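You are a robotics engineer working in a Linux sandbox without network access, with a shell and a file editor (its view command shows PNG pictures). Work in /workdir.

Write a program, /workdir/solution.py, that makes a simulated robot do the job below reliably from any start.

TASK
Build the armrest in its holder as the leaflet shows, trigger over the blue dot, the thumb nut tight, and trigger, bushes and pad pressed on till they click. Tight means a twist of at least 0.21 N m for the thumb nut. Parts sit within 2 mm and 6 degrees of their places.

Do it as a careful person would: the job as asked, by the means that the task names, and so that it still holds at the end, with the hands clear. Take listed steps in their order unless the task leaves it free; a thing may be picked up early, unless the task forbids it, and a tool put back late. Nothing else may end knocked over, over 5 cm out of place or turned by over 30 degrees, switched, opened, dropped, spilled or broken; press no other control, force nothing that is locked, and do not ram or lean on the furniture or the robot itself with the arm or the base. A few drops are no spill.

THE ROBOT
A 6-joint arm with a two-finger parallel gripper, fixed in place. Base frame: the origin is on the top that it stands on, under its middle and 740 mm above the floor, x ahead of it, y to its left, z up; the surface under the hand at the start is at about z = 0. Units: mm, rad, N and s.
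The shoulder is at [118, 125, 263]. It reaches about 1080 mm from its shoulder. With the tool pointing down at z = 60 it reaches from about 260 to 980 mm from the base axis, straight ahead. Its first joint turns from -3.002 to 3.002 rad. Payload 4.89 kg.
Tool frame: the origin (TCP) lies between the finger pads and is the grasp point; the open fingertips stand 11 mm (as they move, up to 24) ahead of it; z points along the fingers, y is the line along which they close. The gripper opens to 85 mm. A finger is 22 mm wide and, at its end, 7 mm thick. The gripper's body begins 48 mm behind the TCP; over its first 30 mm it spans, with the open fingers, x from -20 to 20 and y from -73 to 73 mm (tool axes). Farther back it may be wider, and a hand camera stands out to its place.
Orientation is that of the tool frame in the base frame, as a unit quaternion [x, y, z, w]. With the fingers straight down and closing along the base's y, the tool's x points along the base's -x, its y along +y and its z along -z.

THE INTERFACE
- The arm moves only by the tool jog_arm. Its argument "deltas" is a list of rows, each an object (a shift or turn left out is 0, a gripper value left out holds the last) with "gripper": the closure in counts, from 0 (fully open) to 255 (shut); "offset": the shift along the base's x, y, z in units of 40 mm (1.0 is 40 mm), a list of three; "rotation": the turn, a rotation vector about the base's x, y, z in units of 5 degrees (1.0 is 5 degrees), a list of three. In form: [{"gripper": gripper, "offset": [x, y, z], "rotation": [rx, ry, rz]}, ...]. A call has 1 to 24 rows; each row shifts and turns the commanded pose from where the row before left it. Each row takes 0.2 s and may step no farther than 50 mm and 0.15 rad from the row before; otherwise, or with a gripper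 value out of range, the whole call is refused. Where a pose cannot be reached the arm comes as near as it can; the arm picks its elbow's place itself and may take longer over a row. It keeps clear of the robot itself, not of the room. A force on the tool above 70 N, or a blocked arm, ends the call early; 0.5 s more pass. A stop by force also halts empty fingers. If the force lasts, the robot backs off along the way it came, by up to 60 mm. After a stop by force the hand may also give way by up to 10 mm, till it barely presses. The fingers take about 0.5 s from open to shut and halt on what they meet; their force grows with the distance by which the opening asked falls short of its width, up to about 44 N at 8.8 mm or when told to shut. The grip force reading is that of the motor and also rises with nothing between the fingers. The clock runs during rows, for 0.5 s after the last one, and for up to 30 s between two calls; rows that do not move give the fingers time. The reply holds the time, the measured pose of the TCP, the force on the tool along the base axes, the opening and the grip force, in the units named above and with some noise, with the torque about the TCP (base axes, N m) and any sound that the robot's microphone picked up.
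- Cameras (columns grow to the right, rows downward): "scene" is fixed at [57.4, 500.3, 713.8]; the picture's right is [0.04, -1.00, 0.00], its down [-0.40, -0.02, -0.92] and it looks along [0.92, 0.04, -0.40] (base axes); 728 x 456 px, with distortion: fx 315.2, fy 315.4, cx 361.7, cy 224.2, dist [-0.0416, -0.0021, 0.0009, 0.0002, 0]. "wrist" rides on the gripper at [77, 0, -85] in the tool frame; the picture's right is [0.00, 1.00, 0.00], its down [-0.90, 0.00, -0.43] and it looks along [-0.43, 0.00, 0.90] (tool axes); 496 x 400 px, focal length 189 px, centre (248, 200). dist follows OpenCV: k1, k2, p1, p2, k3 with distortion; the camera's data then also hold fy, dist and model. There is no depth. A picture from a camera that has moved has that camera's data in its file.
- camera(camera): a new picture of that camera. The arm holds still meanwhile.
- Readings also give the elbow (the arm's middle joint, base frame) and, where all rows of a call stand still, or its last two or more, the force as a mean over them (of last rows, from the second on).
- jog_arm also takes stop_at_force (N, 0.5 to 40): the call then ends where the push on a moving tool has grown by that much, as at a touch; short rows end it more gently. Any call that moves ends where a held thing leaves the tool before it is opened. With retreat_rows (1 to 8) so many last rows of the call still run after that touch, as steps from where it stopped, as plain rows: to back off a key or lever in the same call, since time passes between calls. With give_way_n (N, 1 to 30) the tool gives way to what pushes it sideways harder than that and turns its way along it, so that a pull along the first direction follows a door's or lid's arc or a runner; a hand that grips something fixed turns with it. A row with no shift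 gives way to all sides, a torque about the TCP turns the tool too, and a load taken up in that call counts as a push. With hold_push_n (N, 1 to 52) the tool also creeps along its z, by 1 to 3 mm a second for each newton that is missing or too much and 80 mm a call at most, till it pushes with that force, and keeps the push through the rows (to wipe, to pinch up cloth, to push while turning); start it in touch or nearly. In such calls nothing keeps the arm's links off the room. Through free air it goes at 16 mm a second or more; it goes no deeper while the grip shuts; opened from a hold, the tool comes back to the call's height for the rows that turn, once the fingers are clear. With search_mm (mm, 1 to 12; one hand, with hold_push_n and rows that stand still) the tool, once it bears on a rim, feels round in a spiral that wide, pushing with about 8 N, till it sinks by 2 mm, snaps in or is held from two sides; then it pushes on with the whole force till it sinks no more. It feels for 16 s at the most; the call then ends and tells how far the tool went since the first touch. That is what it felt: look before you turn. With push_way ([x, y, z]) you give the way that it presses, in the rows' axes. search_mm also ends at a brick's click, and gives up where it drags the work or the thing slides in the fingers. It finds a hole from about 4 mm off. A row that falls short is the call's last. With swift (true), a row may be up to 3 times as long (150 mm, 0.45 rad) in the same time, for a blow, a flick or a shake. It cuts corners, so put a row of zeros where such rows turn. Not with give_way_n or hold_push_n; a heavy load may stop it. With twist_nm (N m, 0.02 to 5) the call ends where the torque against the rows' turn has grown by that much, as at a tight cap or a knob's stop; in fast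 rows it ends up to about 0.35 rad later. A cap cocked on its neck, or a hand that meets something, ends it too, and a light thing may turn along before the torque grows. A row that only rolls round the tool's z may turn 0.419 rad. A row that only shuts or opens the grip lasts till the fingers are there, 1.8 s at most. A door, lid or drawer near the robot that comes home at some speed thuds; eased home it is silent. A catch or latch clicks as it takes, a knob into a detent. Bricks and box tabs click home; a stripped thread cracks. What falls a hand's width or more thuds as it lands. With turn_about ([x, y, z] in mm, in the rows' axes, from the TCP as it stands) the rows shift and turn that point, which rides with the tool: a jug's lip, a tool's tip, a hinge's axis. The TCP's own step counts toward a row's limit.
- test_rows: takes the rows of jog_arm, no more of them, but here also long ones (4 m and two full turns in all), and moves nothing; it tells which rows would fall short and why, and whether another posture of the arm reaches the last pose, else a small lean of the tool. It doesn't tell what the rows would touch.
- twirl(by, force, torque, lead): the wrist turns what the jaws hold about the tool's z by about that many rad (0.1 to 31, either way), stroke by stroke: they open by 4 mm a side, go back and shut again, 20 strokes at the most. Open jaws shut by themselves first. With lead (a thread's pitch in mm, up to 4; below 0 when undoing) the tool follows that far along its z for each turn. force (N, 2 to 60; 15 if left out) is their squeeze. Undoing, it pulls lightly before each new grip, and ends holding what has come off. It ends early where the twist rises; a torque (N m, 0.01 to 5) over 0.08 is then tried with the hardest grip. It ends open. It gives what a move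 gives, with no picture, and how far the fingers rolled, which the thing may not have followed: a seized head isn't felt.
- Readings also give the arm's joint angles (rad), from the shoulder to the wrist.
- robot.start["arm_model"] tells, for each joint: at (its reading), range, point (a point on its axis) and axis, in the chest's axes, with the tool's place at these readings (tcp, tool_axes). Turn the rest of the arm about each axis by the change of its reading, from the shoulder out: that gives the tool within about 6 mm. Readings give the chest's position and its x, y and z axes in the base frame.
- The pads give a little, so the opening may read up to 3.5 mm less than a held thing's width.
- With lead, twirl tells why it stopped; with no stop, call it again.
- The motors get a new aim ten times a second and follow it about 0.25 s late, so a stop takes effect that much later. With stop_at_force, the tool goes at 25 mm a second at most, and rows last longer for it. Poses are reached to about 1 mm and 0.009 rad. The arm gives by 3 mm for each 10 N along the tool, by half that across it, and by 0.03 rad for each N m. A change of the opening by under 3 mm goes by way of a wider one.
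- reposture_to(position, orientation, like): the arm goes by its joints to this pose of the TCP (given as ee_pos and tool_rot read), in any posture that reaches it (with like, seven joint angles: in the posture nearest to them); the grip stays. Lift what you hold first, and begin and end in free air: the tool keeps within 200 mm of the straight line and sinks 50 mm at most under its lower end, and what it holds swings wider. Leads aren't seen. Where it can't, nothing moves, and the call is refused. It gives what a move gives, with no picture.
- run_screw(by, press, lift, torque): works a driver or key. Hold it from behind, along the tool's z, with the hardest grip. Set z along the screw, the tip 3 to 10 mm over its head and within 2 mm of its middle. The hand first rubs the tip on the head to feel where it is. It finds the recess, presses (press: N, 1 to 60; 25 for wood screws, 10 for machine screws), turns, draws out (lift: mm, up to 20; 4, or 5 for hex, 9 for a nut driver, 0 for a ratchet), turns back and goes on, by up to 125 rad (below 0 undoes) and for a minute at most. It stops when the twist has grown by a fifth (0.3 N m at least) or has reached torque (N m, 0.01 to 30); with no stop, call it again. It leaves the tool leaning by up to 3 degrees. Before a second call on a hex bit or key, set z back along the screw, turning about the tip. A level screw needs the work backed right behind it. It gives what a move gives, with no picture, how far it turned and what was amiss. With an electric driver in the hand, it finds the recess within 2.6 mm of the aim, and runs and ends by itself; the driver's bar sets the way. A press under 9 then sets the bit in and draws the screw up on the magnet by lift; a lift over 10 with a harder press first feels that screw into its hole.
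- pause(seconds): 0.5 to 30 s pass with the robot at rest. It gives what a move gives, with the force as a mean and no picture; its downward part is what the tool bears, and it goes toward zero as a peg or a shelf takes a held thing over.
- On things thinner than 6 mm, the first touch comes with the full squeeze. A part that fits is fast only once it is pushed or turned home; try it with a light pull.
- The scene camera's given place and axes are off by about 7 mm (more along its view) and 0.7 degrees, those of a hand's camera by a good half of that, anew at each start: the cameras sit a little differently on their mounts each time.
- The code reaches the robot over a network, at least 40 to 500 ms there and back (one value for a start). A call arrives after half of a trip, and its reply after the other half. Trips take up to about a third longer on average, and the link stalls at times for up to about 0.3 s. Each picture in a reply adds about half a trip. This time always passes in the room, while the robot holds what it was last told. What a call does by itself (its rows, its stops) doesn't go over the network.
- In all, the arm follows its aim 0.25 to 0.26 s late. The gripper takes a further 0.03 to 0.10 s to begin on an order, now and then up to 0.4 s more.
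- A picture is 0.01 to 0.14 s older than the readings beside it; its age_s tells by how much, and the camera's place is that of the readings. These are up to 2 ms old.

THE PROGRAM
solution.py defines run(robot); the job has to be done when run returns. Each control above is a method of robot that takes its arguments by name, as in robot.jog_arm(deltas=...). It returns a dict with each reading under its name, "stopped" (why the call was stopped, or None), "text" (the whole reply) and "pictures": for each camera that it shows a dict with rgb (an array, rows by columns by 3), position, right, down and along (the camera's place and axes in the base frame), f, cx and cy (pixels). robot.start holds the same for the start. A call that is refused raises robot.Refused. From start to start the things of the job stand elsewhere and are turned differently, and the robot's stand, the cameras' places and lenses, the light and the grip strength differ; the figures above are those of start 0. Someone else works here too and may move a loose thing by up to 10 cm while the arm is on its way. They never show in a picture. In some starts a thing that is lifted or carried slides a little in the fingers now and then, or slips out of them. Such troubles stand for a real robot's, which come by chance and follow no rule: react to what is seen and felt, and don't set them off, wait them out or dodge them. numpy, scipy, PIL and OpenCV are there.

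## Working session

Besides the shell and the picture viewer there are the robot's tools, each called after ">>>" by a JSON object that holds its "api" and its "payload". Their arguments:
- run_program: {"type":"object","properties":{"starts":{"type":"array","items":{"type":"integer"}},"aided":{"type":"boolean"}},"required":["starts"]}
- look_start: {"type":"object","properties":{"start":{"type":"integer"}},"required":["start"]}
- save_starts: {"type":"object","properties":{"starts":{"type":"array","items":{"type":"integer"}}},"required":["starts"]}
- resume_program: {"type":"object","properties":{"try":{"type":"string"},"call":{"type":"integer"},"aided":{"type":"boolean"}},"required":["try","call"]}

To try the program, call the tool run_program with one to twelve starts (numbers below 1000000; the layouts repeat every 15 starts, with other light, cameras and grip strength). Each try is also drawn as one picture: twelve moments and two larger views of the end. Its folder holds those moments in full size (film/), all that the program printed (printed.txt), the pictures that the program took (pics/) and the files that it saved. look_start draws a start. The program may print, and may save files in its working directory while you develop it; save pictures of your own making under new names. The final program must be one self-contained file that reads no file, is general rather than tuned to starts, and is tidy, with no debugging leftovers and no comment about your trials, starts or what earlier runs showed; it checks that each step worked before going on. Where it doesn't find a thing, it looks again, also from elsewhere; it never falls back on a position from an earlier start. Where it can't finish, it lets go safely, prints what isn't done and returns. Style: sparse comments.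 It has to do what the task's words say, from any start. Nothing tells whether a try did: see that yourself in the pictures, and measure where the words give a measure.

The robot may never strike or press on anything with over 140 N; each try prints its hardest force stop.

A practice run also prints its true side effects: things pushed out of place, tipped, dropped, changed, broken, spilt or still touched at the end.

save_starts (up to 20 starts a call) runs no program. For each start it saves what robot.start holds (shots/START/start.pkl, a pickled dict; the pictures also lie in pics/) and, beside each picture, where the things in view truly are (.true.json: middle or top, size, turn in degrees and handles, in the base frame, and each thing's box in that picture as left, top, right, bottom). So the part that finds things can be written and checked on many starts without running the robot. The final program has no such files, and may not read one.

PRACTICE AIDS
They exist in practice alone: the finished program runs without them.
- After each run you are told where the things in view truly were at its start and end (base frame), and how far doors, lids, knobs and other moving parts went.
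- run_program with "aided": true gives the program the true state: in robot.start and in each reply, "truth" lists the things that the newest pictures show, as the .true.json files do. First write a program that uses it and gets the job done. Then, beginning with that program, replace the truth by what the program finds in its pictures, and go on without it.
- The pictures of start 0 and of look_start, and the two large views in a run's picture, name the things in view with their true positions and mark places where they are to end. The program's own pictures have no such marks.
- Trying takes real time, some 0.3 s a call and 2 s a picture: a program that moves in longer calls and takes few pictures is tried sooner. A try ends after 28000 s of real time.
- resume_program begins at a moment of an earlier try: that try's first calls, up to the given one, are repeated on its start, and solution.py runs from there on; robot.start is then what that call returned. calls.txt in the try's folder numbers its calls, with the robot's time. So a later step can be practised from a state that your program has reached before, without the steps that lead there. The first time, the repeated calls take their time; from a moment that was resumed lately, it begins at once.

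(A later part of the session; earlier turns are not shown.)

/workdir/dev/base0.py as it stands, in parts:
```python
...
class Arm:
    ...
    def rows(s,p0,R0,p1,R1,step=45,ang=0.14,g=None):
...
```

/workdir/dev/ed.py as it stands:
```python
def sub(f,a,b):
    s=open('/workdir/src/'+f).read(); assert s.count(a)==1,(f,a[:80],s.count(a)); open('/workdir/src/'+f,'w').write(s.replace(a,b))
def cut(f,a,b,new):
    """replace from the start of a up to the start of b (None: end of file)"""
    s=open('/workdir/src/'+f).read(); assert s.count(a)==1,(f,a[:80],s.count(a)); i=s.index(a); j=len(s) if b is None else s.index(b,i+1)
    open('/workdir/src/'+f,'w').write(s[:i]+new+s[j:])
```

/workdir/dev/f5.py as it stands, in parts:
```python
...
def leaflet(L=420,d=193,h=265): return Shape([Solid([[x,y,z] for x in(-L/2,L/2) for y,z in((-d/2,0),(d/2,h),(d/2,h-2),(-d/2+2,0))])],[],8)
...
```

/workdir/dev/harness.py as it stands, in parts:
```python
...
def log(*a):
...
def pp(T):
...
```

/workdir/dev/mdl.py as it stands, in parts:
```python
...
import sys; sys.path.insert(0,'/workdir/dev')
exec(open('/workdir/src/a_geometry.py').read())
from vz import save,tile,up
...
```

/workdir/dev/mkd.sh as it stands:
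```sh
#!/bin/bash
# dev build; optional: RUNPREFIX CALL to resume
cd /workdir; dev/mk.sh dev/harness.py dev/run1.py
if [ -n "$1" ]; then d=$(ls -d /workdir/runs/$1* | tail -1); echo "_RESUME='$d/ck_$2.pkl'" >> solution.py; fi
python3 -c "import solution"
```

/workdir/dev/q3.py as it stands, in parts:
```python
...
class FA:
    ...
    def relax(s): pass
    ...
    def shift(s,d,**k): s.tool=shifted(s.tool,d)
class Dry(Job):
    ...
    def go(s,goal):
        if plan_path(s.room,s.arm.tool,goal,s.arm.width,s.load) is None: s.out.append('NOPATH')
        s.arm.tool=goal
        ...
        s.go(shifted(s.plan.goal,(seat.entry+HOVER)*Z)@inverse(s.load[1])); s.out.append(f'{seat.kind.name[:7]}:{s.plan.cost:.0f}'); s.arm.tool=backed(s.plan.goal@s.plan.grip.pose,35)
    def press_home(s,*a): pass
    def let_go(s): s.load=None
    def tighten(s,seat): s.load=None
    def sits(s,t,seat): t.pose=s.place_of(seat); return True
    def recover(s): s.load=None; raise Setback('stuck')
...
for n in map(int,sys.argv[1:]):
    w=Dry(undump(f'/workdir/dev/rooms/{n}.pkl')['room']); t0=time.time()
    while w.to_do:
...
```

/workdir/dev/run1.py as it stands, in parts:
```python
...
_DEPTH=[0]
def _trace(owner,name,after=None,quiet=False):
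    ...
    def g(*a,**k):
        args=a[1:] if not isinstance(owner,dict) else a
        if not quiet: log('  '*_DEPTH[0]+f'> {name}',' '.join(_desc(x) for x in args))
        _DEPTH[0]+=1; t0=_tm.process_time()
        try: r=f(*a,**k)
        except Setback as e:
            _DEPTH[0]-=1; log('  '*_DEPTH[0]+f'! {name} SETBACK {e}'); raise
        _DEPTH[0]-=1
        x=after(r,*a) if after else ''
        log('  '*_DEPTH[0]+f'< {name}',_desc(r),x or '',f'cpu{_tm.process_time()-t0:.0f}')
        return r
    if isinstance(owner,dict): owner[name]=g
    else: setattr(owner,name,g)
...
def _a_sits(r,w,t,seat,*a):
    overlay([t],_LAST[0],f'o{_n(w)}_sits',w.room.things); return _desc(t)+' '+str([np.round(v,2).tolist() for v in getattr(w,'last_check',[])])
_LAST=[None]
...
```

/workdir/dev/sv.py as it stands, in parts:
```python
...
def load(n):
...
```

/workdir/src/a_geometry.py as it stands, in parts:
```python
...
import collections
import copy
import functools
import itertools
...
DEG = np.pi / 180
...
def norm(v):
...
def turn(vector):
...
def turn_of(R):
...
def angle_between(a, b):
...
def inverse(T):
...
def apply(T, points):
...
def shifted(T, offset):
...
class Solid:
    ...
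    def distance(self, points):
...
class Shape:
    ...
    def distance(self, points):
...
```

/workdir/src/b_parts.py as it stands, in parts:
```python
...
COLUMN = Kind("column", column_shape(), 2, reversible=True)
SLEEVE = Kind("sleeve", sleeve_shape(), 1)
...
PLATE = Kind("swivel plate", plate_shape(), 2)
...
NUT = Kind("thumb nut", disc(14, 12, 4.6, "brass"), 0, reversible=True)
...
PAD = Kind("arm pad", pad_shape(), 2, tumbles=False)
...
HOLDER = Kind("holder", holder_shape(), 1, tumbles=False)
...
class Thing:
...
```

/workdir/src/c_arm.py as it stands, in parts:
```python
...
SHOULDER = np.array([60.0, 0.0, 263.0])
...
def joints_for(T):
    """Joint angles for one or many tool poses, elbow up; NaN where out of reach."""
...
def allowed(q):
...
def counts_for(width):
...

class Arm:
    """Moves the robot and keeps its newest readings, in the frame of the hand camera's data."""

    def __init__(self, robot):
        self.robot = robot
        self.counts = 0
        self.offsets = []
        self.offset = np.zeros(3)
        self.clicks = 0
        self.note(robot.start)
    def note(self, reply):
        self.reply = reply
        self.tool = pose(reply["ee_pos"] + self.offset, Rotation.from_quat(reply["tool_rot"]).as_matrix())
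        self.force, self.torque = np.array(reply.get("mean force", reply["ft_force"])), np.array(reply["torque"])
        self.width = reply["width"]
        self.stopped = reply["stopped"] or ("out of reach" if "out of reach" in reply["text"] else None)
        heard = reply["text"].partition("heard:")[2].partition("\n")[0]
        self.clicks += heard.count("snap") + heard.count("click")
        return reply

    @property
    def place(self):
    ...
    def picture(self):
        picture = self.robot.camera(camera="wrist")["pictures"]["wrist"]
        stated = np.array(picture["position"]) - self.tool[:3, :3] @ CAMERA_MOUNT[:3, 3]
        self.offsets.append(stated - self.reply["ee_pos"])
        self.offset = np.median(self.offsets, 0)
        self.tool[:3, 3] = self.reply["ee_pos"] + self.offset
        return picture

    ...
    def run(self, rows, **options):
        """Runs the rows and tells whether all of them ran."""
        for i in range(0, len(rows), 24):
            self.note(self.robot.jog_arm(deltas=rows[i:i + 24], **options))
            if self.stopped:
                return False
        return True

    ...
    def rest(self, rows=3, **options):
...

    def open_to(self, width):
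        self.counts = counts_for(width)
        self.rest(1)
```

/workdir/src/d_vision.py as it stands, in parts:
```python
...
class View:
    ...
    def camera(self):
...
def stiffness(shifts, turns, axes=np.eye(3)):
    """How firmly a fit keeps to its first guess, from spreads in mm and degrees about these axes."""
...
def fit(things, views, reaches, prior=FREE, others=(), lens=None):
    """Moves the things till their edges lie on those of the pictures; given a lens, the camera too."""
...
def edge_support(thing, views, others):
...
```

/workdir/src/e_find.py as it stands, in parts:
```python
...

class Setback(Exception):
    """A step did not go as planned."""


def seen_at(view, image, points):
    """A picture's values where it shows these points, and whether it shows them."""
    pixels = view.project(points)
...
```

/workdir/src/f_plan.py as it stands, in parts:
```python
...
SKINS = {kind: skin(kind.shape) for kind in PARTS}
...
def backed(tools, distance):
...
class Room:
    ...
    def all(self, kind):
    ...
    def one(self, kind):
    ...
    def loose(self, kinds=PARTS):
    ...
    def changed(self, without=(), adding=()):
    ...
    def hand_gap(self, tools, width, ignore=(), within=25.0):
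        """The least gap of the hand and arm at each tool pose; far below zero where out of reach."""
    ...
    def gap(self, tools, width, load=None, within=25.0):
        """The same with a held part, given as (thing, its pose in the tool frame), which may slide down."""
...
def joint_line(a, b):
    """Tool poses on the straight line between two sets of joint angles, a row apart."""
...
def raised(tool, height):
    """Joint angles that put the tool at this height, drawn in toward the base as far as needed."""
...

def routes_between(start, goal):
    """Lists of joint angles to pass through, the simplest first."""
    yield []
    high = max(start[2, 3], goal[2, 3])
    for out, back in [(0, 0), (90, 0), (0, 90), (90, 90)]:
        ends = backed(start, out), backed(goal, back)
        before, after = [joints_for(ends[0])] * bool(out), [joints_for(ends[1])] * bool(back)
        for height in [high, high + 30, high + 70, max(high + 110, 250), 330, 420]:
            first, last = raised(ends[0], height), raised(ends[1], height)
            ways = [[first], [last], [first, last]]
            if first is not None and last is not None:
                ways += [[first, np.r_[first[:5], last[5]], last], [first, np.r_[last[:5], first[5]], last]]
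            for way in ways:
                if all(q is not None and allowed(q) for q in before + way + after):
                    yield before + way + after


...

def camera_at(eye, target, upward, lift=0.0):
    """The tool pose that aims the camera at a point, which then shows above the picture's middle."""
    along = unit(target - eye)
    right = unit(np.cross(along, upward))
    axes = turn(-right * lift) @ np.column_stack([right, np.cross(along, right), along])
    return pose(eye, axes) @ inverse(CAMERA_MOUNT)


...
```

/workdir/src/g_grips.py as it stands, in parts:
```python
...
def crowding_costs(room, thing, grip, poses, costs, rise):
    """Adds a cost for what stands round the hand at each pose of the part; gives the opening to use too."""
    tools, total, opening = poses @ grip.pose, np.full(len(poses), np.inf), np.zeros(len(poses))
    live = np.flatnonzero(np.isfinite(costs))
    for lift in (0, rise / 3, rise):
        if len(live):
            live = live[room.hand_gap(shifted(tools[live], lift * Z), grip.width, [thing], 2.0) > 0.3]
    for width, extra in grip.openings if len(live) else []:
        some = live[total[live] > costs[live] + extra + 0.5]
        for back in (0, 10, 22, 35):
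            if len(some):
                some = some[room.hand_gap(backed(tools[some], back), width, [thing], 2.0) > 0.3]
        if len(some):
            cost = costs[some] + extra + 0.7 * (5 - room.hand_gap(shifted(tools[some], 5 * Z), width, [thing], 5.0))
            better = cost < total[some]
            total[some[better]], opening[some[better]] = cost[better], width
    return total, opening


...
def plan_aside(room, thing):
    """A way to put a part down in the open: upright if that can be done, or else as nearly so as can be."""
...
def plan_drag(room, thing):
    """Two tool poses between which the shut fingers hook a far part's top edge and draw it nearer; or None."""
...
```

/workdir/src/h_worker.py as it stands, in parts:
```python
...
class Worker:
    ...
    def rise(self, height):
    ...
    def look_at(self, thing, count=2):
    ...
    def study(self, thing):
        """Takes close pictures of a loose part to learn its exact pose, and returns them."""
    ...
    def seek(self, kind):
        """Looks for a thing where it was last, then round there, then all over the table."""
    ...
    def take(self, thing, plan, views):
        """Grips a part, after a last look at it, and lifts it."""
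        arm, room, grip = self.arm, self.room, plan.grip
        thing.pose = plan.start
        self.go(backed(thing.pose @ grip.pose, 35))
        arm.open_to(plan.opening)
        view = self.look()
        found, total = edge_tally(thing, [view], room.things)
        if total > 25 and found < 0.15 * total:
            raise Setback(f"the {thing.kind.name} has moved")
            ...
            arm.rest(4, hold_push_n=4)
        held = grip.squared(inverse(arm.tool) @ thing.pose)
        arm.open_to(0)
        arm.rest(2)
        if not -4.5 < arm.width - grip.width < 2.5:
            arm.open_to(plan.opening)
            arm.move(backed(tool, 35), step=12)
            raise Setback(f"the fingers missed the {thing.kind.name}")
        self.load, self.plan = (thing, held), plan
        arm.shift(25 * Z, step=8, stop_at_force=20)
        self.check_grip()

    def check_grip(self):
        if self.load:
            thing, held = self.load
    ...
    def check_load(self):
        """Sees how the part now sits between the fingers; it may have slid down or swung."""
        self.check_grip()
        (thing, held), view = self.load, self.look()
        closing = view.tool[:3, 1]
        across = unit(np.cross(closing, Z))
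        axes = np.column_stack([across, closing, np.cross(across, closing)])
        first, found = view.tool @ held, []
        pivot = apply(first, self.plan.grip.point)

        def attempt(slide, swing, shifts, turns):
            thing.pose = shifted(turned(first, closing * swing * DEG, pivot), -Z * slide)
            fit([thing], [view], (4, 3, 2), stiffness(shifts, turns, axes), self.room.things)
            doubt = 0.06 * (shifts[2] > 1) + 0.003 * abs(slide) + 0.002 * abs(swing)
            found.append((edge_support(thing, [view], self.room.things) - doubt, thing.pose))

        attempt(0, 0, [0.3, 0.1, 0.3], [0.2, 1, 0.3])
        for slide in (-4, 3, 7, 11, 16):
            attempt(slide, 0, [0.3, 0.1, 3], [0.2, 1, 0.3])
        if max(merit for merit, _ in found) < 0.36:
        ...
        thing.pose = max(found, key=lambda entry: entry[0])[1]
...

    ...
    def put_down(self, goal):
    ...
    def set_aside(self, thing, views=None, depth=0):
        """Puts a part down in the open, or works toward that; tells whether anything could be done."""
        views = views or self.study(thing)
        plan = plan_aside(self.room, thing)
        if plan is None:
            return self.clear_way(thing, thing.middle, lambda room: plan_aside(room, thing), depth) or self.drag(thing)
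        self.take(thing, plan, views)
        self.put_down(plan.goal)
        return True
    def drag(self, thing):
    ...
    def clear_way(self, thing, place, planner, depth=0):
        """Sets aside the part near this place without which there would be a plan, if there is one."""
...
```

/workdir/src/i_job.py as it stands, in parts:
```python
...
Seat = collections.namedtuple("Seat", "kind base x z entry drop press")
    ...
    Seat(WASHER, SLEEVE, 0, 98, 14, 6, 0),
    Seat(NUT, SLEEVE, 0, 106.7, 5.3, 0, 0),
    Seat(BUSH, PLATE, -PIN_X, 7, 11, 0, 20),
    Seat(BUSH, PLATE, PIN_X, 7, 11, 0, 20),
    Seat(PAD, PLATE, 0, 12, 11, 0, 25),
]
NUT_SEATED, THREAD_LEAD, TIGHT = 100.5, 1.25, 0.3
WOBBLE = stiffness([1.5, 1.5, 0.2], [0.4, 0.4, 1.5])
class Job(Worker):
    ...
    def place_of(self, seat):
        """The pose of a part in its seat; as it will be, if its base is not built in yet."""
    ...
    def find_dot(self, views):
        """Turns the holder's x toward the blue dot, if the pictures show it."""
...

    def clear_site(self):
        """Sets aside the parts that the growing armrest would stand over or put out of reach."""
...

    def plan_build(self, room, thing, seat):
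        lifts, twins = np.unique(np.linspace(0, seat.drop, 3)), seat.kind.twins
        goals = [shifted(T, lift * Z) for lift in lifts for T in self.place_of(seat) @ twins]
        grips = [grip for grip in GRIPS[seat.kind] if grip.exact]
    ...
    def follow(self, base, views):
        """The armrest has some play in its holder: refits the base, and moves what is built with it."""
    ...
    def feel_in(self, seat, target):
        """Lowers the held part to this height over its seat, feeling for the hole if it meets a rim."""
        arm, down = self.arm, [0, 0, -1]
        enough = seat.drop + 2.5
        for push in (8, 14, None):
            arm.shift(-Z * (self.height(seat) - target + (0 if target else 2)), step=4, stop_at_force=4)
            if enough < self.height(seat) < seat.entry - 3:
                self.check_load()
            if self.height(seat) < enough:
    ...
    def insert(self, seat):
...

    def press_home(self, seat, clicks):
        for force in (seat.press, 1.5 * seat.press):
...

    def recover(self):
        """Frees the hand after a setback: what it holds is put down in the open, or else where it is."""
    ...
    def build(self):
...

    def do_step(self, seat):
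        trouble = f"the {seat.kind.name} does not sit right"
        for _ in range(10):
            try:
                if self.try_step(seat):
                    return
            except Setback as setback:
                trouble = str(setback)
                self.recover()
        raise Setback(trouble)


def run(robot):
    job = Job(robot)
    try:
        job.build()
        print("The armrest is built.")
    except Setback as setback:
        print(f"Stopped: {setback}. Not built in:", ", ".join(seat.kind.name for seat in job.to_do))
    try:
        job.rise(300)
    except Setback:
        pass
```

View /workdir/v/a.png

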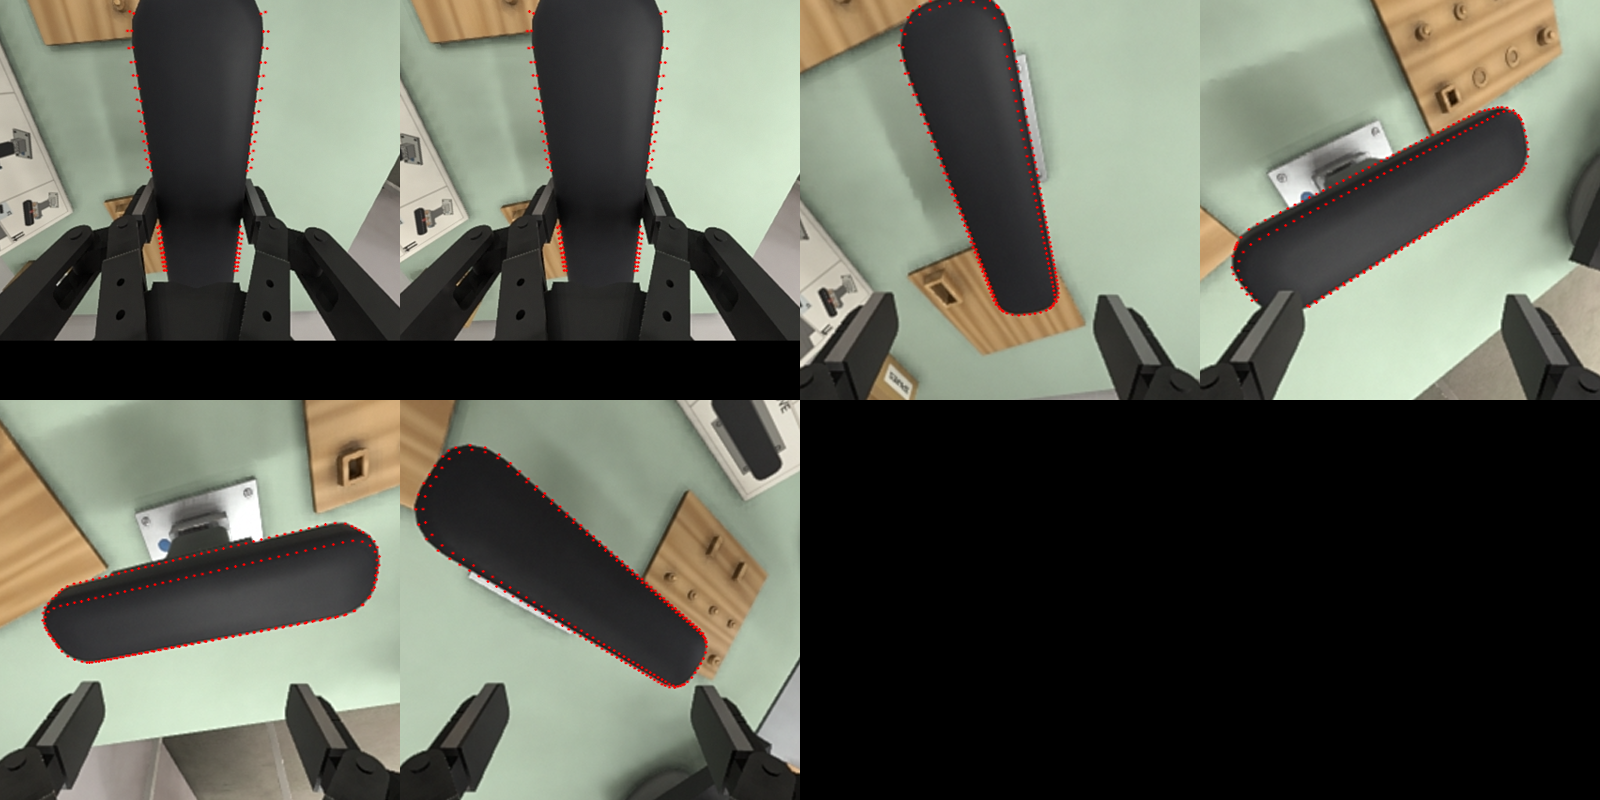

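```bash
cd /workdir && python3 - <<'E'
import sys; sys.path.insert(0,'/workdir/dev')
from ed import *
cut('f_plan.py','def routes_between(start, goal):','def camera_at(','''def side_steps(room, tool, width, load):
    """If something overhangs the hand at this pose, the best places beside it from which it can rise."""
    above = np.array([shifted(tool, Z * z) for z in range(0, 170, 12)])
    above = above[allowed(joints_for(above))]
    gaps = room.gap(above, width, load) if len(above) else np.zeros(1)
    if gaps.min() > min(gaps[0], 8) - 2:
        return []
    found = []
    for around, length in itertools.product(range(0, 360, 45), (25, 60, 110)):
        step = turn(Z * around * DEG) @ X * length
        way = np.array([shifted(tool, t * step) for t in (0.25, 0.5, 0.75)] + list(shifted(above, step)))
        found.append((room.gap(way, width, load, 14.0).min() - length / 40, shifted(tool, step)))
    return [place for _, place in sorted(found, key=lambda entry: -entry[0])[:2]]


def routes_between(start, goal, outs, backs):
    """Lists of joint angles to pass through, the simplest first. Outs and backs are poses near the ends."""
    yield []
    high = max(start[2, 3], goal[2, 3])
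    for out, back in itertools.product(outs, backs):
        before, after = [joints_for(out)] * (out is not start), [joints_for(back)] * (back is not goal)
        for height in [high, high + 30, high + 70, max(high + 110, 250), 330, 420]:
            first, last = raised(out, height), raised(back, height)
            ways = [[first], [last], [first, last]]
            if first is not None and last is not None:
                ways += [[first, np.r_[first[:5], last[5]], last], [first, np.r_[last[:5], first[5]], last]]
            for way in ways:
                if all(q is not None and allowed(q) for q in before + way + after):
                    yield before + way + after


def plan_path(room, start, goal, width, load=None):
    """Tool poses that lead from start to goal clear of everything, or None."""
    a, b = joints_for(start), joints_for(goal)
    if not allowed(b) or np.isnan(a).any():
        return None
    ends = np.minimum(room.gap(np.array([start, goal]), width, load), 14) - 1.5
    outs, backs = (side_steps(room, end, width, load) + [end, backed(end, 90)] for end in (start, goal))
    for margin in (14.0, 6.0, 2.0):
        for route in routes_between(start, goal, outs, backs):
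            stops = [a] + route + [b]
            legs = [joint_line(p, q) for p, q in zip(stops, stops[1:]) if p is a or norm(p - q) > 1e-4]
            tools = np.concatenate(legs)
            need = np.minimum(ends[0] + margin / 70 * norm(tools[:, :3, 3] - start[:3, 3]),
                              ends[1] + margin / 70 * norm(tools[:, :3, 3] - goal[:3, 3])).clip(None, margin)
            if all((room.gap(tools[k::3], width, load, 16.0) >= need[k::3]).all() for k in (1, 0, 2)):
                return [tool for leg in legs for tool in [*leg[2::3], leg[-1]]][:-1]
    return None


''')
sub('g_grips.py',"""            cost = costs[some] + extra + 0.7 * (5 - room.hand_gap(shifted(tools[some], 5 * Z), width, [thing], 5.0))
""","""            cost = costs[some] + extra + 0.7 * (5 - room.hand_gap(shifted(tools[some], 5 * Z), width, [thing], 5.0))
            cost += 0.7 * (room.hand_gap(shifted(tools[some], 55 * Z), width, [thing], 6.0) < 5)
""")
sub('i_job.py',"    Seat(PAD, PLATE, 0, 12, 11, 0, 25),","    Seat(PAD, PLATE, 0, 5.5, 17.5, 0, 25),")
sub('h_worker.py',"""        for slide in (-4, 3, 7, 11, 16):
""","""        for slide in (-4, 3, 7, 11, 16)[thing.kind is PAD:]:
""")
cut('h_worker.py',"""        views = views or self.study(thing)
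        plan = plan_aside""","""        self.take(thing, plan, views)
        self.put_down(plan.goal)""","""        views = views or self.study(thing)
        plan = plan_aside(self.room, thing)
        if plan is None:
            return (self.clear_way(thing, thing.middle, lambda room: plan_aside(room, thing), depth) or self.drag(thing)
                    or self.clear_way(thing, thing.middle, lambda room: plan_drag(room, thing), depth))
""")
cut('i_job.py','    def clear_site(self):','    def plan_build(','''    def gets_shut_in(self, thing):
        """Whether the armrest, by the time that it needs this part, stands over it or bars the way to it."""
        room, kinds = self.room, [seat.kind for seat in self.to_do]
        if thing.distance(room.one(HOLDER).middle[None], 300.0)[0] > 220 and norm(thing.middle - SHOULDER) < 850:
            return False
        earlier = self.to_do[:kinds.index(thing.kind)]
        ghosts = [Thing(seat.kind, self.place_of(seat)) for seat in earlier]
        later = room.changed(without=room.loose([seat.kind for seat in earlier]), adding=ghosts)
        above = np.concatenate([apply(thing.pose, SKINS[thing.kind]) + Z * z for z in range(10, 170, 12)])
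        if any(ghost.distance(above).min() < 8 for ghost in ghosts):
            return True
        then, now = plan_aside(later, thing), plan_aside(room, thing)
        return then is None or now is not None and then.cost > now.cost + 2.5

    def clear_site(self):
        """Sets aside the parts that would be hard to get at later on."""
        room, middle = self.room, self.room.one(HOLDER).middle
        kinds = {seat.kind for seat in self.to_do} - {self.to_do[0].kind}
        for thing in sorted(room.loose(kinds), key=lambda thing: norm(thing.middle - middle)):
            for _ in range(5):
                if thing not in room.things or thing.moves > 1 or not (self.gets_shut_in(thing) and self.set_aside(thing)):
                    break

''')
E
dev/mkd.sh; (timeout 560 python3 dev/q3.py 16 19 24 &  timeout 560 python3 dev/q3.py 17 25 15; wait) 2>&1 | cut -c1-900
```

```text
1 20s drag(arm pad [-120.    3.    0.] lean35 elbow0.49 at[ 57. -44.  25.] 0s) column:0 sleeve:4 aside(trigger c10 [414. 382.   0.]) trigger:0 ball pl:1 ball pl:1 glide r:1 swivel :0 washer:1 thumb n:0 pad bus:0 pad bus:0 aside(arm pad c6 [534. 292.   0.]) arm pad:0
2 23s aside(thumb nut c1 [418. 434.   0.]) aside(sleeve c1 [592. 402.   0.]) drag(arm pad [-115.  -33.    0.] lean45 elbow0.28 at[ 53. -42.  33.] 0s) aside(arm pad c6 [268. 434.   0.]) column:8 sleeve:1 trigger:0 ball pl:1 ball pl:1 glide r:1 swivel :0 washer:1 thumb n:0 pad bus:0 pad bus:0 arm pad:0
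4 22s drag(arm pad [-110.   48.    0.] lean45 elbow0.17 at[ 53. -37.  29.] 1s) drag(arm pad [-110.   48.    0.] lean25 elbow0.66 at[ 81. -41.  24.] 0s) aside(arm pad c1 [ 903. -195.    0.]) column:3 sleeve:2 trigger:0 ball pl:1 ball pl:1 glide r:1 swivel :1 washer:1 aside(thumb nut c3 [585. 208.   0.]) thumb n:0 pad bus:1 pad bus:0 arm pad:0
10 27s aside(ball plunger c0 [455. 366.   0.]) drag(arm pad [-117.  -27.    0.] lean35 elbow0.34 at[-83.  41.  27.] 0s) drag(arm pad [-117.  -27.    0.] lean25 elbow0.89 at[-84.  41.  25.] 0s) aside(arm pad c3 [454. 186.   0.]) column:3 aside(sleeve c1 [660. 308.   0.]) sleeve:1 trigger:0 ball pl:1 ball pl:1 glide r:1 swivel :0 washer:1 thumb n:2 pad bus:0 pad bus:0 arm pad:0
9 17s aside(pad bush c1 [568. 278.   0.]) column:0 sleeve:4 trigger:3 ball pl:1 ball pl:1 glide r:1 swivel :0 washer:1 thumb n:0 pad bus:0 pad bus:0 arm pad:3
0 63s aside(arm pad c1 [521. 336.   0.]) column:0 aside(sleeve c9 [309. 208.   0.]) sleeve:1 trigger:0 ball pl:6 ball pl:1 glide r:1 FAIL stuck washer:2 NOPATH aside(thumb nut c9 [490. 486.   3.]) thumb n:0 pad bus:0 pad bus:0 arm pad:0
```

```bash
cd /workdir && python3 - <<'E'
import sys; sys.path.insert(0,'/workdir/dev')
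from ed import *
sub('e_find.py','''class Setback(Exception):
    """A step did not go as planned."""


''','')
sub('c_arm.py','''class Arm:
''','''class Setback(Exception):
    """A step did not go as planned."""


class Arm:
''')
sub('c_arm.py','''        heard = reply["text"].partition("heard:")[2].partition("\\n")[0]
        self.clicks += heard.count("snap") + heard.count("click")
        return reply
''','''
    def call(self, control, **arguments):
        try:
            reply = getattr(self.robot, control)(**arguments)
        except self.robot.Refused as refusal:
            raise Setback(f"{control} was refused: {refusal}") from refusal
        heard = reply["text"].partition("heard:")[2].partition("\\n")[0]
        self.clicks += heard.count("snap") + heard.count("click")
        return reply
''')
sub('c_arm.py','self.robot.camera(camera="wrist")','self.call("camera", camera="wrist")')
sub('c_arm.py','self.robot.jog_arm(deltas=rows[i:i + 24], **options)','self.call("jog_arm", deltas=rows[i:i + 24], **options)')
sub('c_arm.py','''    def open_to(self, width):
''','''    def twirl(self, **options):
        self.note(self.call("twirl", **options))
        self.counts = counts_for(self.width)

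    def open_to(self, width):
''')
sub('h_worker.py','''        """Grips a part, after a last look at it, and lifts it."""''','''        """Grips a part, after a last look at it."""''')
sub('h_worker.py','''        self.load, self.plan = (thing, held), plan
        arm.shift(25 * Z, step=8, stop_at_force=20)
        self.check_grip()
''','''        self.load, self.plan = (thing, held), plan

    def lift(self):
        self.arm.shift(25 * Z, step=8, stop_at_force=20)
        self.check_grip()
''')
sub('h_worker.py','''        self.take(thing, plan, views)
        self.put_down(plan.goal)''','''        self.take(thing, plan, views)
        self.lift()
        self.put_down(plan.goal)''')
cut('i_job.py','    def press_home(self, seat, clicks):','    def recover(self):','''    def press_home(self, seat):
        """Presses the held part on, harder each time, till it has clicked."""
        for share in (1, 1.5, 2):
            self.arm.rest(5, hold_push_n=min(50, share * seat.press), push_way=[0, 0, -1])
            if self.arm.clicks:
                break
        self.let_go()
        return self.arm.clicks > 0

    def tighten(self, seat):
        """Runs the held nut down its thread till it takes the full twist."""
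        arm, (thing, _) = self.arm, self.load
        arm.relax()
        self.load = None
        for _ in range(5):
            arm.twirl(by=18, force=15, torque=TIGHT, lead=THREAD_LEAD)
            if arm.stopped:
                break
        tight = "rose to the torque" in (arm.stopped or "")
        arm.shift(35 * Z, step=12)
        return tight

    def is_at(self, thing, wanted, above=0.0):
        """Whether a part has this pose, or stands no more than so much straight above it."""
        kind = thing.kind
        off = thing.middle - apply(wanted, kind.shape.middle)
        askew = min(norm(turn_of((inverse(wanted) @ thing.pose @ twin)[:3, :3])) for twin in kind.twins)
        if kind.symmetry == 0:
            askew = min(angle_between(thing.up, side * wanted[:3, 2]) for side in (1, -1)[:1 + kind.reversible])
        slack = 3.5 if kind is PAD else 1.8
        self.last_check = off, askew / DEG
        return norm(off[:2]) < 2.5 and -slack < off[2] < above + slack and askew < 5 * DEG

    def sits(self, thing, seat):
        """Looks whether a part is in its seat."""
        room, kind = self.room, seat.kind
        thing.pose = self.place_of(seat)
        views = self.look_at(thing)
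        self.follow(room.one(seat.base), views)
        thing.pose = wanted = self.place_of(seat)
        fit([thing], views, (4, 3, 2), stiffness([3, 3, 3], [1.5, 1.5, 5]), room.things)
        return self.is_at(thing, wanted) and edge_support(thing, views, room.things) > 0.33

    def try_step(self, seat):
        """One go at a step of the leaflet. It may only bring the part nearer; tells whether the step is done."""
        room, holder, kind = self.room, self.room.one(HOLDER), seat.kind
        for lost in list(self.lost_at):
            self.seek(lost)
        if kind is SLEEVE and not self.dot_seen:
            self.find_dot(self.look_at(holder, 4))
            if not self.dot_seen:
                self.set_aside(min(room.loose(), key=lambda thing: norm(thing.middle - holder.middle)))
                return False
        if kind in (COLUMN, SLEEVE, PLATE):
            self.clear_site()
        place = self.place_of(seat)
        thing = min(room.loose([kind]) or [self.seek(kind)], key=lambda thing: norm(thing.middle - place[:3, 3]))
        views = self.study(thing)
        started = self.is_at(thing, place, THREAD_LENGTH if kind is NUT else 0)
        done = started and kind is not NUT and (self.arm.clicks > 0 or not seat.press)
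        if not done:
            plan = self.plan_build(room, thing, seat)
            if plan is None:
                if not (thing.moves and self.clear_way(thing, place[:3, 3], lambda r: self.plan_build(r, thing, seat))
                        or self.set_aside(thing, views)):
                    raise Setback(f"the hand cannot get at the {kind.name}")
                return False
            self.take(thing, plan, views)
            if not started:
                self.lift()
                self.insert(seat)
            fast = self.tighten(seat) if kind is NUT else self.press_home(seat) if seat.press else self.let_go() is None
            done = self.sits(thing, seat) and fast
        thing.built_in = done
        return done

''')
sub('i_job.py','Seat(NUT, SLEEVE, 0, 106.7, 5.3, 0, 0)','Seat(NUT, SLEEVE, 0, 100.3, 11.7, 0, 0)')
sub('i_job.py','NUT_SEATED, THREAD_LEAD, TIGHT = 100.5, 1.25, 0.3','THREAD_LENGTH, THREAD_LEAD, TIGHT = 6.4, 1.25, 0.3')
sub('i_job.py','''        lifts, twins = np.unique(np.linspace(0, seat.drop, 3)), seat.kind.twins
''','''        lifts, twins = np.unique(np.linspace(0, seat.drop, 3)), seat.kind.twins
''')
sub('i_job.py','''        arm, down = self.arm, [0, 0, -1]
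        enough = seat.drop + 2.5
        for push in (8, 14, None):
            arm.shift(-Z * (self.height(seat) - target + (0 if target else 2)), step=4, stop_at_force=4)
''','''        arm, down = self.arm, [0, 0, -1]
        stop = THREAD_LENGTH * (seat.kind is NUT)
        enough = stop + seat.drop + 2.5
        for push in (8, 14, None):
            arm.shift(-Z * (self.height(seat) - (target or stop - 2)), step=4, stop_at_force=4)
''')
cut('i_job.py','    def do_step(self, seat):',None,'''    def do_step(self, seat):
        trouble, self.arm.clicks = f"the {seat.kind.name} does not sit right", 0
        for _ in range(12):
            try:
                if self.try_step(seat):
                    return
            except (Setback, ValueError) as setback:
                trouble = str(setback)
                self.recover()
        raise Setback(trouble)


def run(robot):
    job = Job(robot)
    try:
        job.build()
        print("The armrest is built.")
    except Exception as trouble:
        print(f"Stopped: {trouble}. Not built in:", ", ".join(seat.kind.name for seat in job.to_do))
    with contextlib.suppress(Setback):
        job.recover()
        job.rise(300)
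''')
sub('a_geometry.py','import copy\n','import contextlib\nimport copy\n')
sub('../dev/run1.py',"""            _DEPTH[0]-=1; log('  '*_DEPTH[0]+f'! {name} SETBACK {e}'); raise
""","""            _DEPTH[0]-=1; log('  '*_DEPTH[0]+f'! {name} SETBACK {e}'); raise
        except Exception as e:
            _DEPTH[0]-=1
            if not getattr(e,'seen',0): e.seen=1; log('!! BUG',_tb.format_exc()); print('BUG',name,repr(e)[:100])
            raise
""")
sub('../dev/run1.py',"str([np.round(v,2).tolist() for v in getattr(w,'last_check',[])])","str([np.round(v,2).tolist() for v in getattr(w,'last_check',[])])+f' support {edge_support(t,_LAST[0],w.room.things):.2f}'")
sub('../dev/q3.py',"""    def press_home(s,*a): pass
    def let_go(s): s.load=None
    def tighten(s,seat): s.load=None
""","""    def press_home(s,*a): s.load=None; return True
    def lift(s): pass
    def let_go(s): s.load=None
    def tighten(s,seat): s.load=None; return True
""")
E
dev/mkd.sh; timeout 300 python3 dev/q3.py 23
```

```text
8 18s column:0 sleeve:1 aside(trigger c3 [475. 377.   0.]) trigger:0 ball pl:2 ball pl:1 glide r:1 swivel :0 washer:1 NOPATH thumb n:0 pad bus:0 pad bus:2 arm pad:1
```

```bash
cd /workdir && cat > dev/q5.py <<'E'
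import sys; sys.argv=sys.argv[:1]+sys.argv[1:]
src=open('/workdir/dev/q3.py').read()
src=src.replace("s.out.append('NOPATH')","s.out.append('NOPATH'); dbg(s,goal)")
def dbg(s,goal):
    r=s.room; a=s.arm.tool; w=s.arm.width
    print('start',pp(a),joints_for(a).round(2),'goal',pp(goal),joints_for(goal).round(2),'gaps',r.gap(np.array([a,goal]),w,s.load))
    for nm,T in (('start',a),('goal',goal)):
        up=np.array([shifted(T,Z*z) for z in range(0,300,15)]); print(nm,'up',r.gap(up,w,s.load).round())
        print('  steps',[(p[:3,3]-T[:3,3]).round() for p in side_steps(r,T,w,s.load)])
    for t in r.things:
        rr=r.changed(without=[t])
        if not (s.load and t is s.load[0]) and plan_path(rr,a,goal,w,s.load) is not None: print('  without',t.kind.name,'ok')
exec(src)
E
timeout 500 python3 dev/q5.py 23
```

```text
start [404.59, 91.18, 50.8] up[0.0, 0.0]- yaw131.3 [-0.13  0.29  2.57  2.86  1.57  0.72] goal [529.28, 119.71, 220.0] up[-0.0, -0.0]- yaw-179.8 [-0.03  0.1   2.08  2.18  1.57 -0.03] gaps [ 2.35747482 13.7       ]
start up [ 2.  2.  2.  9. 18. 20. 25. 25. 25. 25. 25. 25. 25. 25. 25. 25. 25. 25.
 25. 25.]
  steps []
goal up [14. 25. 25. 25. 25. 25. 25. 25. 25. 25. 25. 25. 25. 25. 25. 25. 25. 25.
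 25. 25.]
  steps []
  without swivel plate ok
8 85s column:0 sleeve:1 aside(trigger c3 [475. 377.   0.]) trigger:0 ball pl:2 ball pl:1 glide r:1 swivel :0 washer:1 NOPATH thumb n:0 pad bus:0 pad bus:2 arm pad:1
```

```bash
cd /workdir && python3 - <<'E'
import sys; sys.path.insert(0,'/workdir/dev')
from ed import *
sub('f_plan.py','''    gaps = room.gap(above, width, load) if len(above) else np.zeros(1)
    if gaps.min() > min(gaps[0], 8) - 2:
        return []
''','''    if len(above) < 3 or room.gap(above[2:], width, load).min() > 7:
        return []
''')
sub('g_grips.py',"""            cost += 0.7 * (room.hand_gap(shifted(tools[some], 55 * Z), width, [thing], 6.0) < 5)
""","""            cost += 0.2 * (8 - room.hand_gap(shifted(tools[some], 45 * Z), width, [thing], 8.0).clip(0))
""")
E
dev/mkd.sh; (timeout 500 python3 dev/q3.py 23 21 & timeout 500 python3 dev/q3.py 18 20 22; wait)
```

```text
8 13s column:0 sleeve:1 aside(trigger c3 [475. 377.   0.]) trigger:0 ball pl:2 ball pl:1 glide r:1 swivel :0 washer:1 thumb n:0 pad bus:0 pad bus:2 arm pad:1
3 17s aside(ball plunger c4 [ 331. -497.    0.]) aside(ball plunger c1 [543. 521.   0.]) aside(swivel plate c1 [394. 331.   0.]) column:0 sleeve:1 trigger:1 ball pl:1 ball pl:1 glide r:1 swivel :0 washer:1 thumb n:0 aside(pad bush c4 [458. 394.   0.]) pad bus:0 pad bus:0 arm pad:0
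6 21s aside(arm pad c8 [487. 421.   0.]) NOPATH column:8 sleeve:5 trigger:0 ball pl:1 ball pl:1 glide r:1 swivel :1 washer:1 thumb n:0 pad bus:1 pad bus:0 arm pad:0
5 20s aside(thumb nut c0 [ -10. -705.    0.]) aside(arm pad c1 [ 109. -614.    0.]) column:0 sleeve:1 trigger:0 ball pl:1 ball pl:1 glide r:1 swivel :1 washer:1 thumb n:0 pad bus:0 pad bus:0 arm pad:0
7 15s aside(pad bush c0 [752.  34.   0.]) column:0 sleeve:1 trigger:1 ball pl:1 ball pl:1 glide r:3 swivel :1 washer:1 thumb n:2 pad bus:0 pad bus:0 arm pad:0
```

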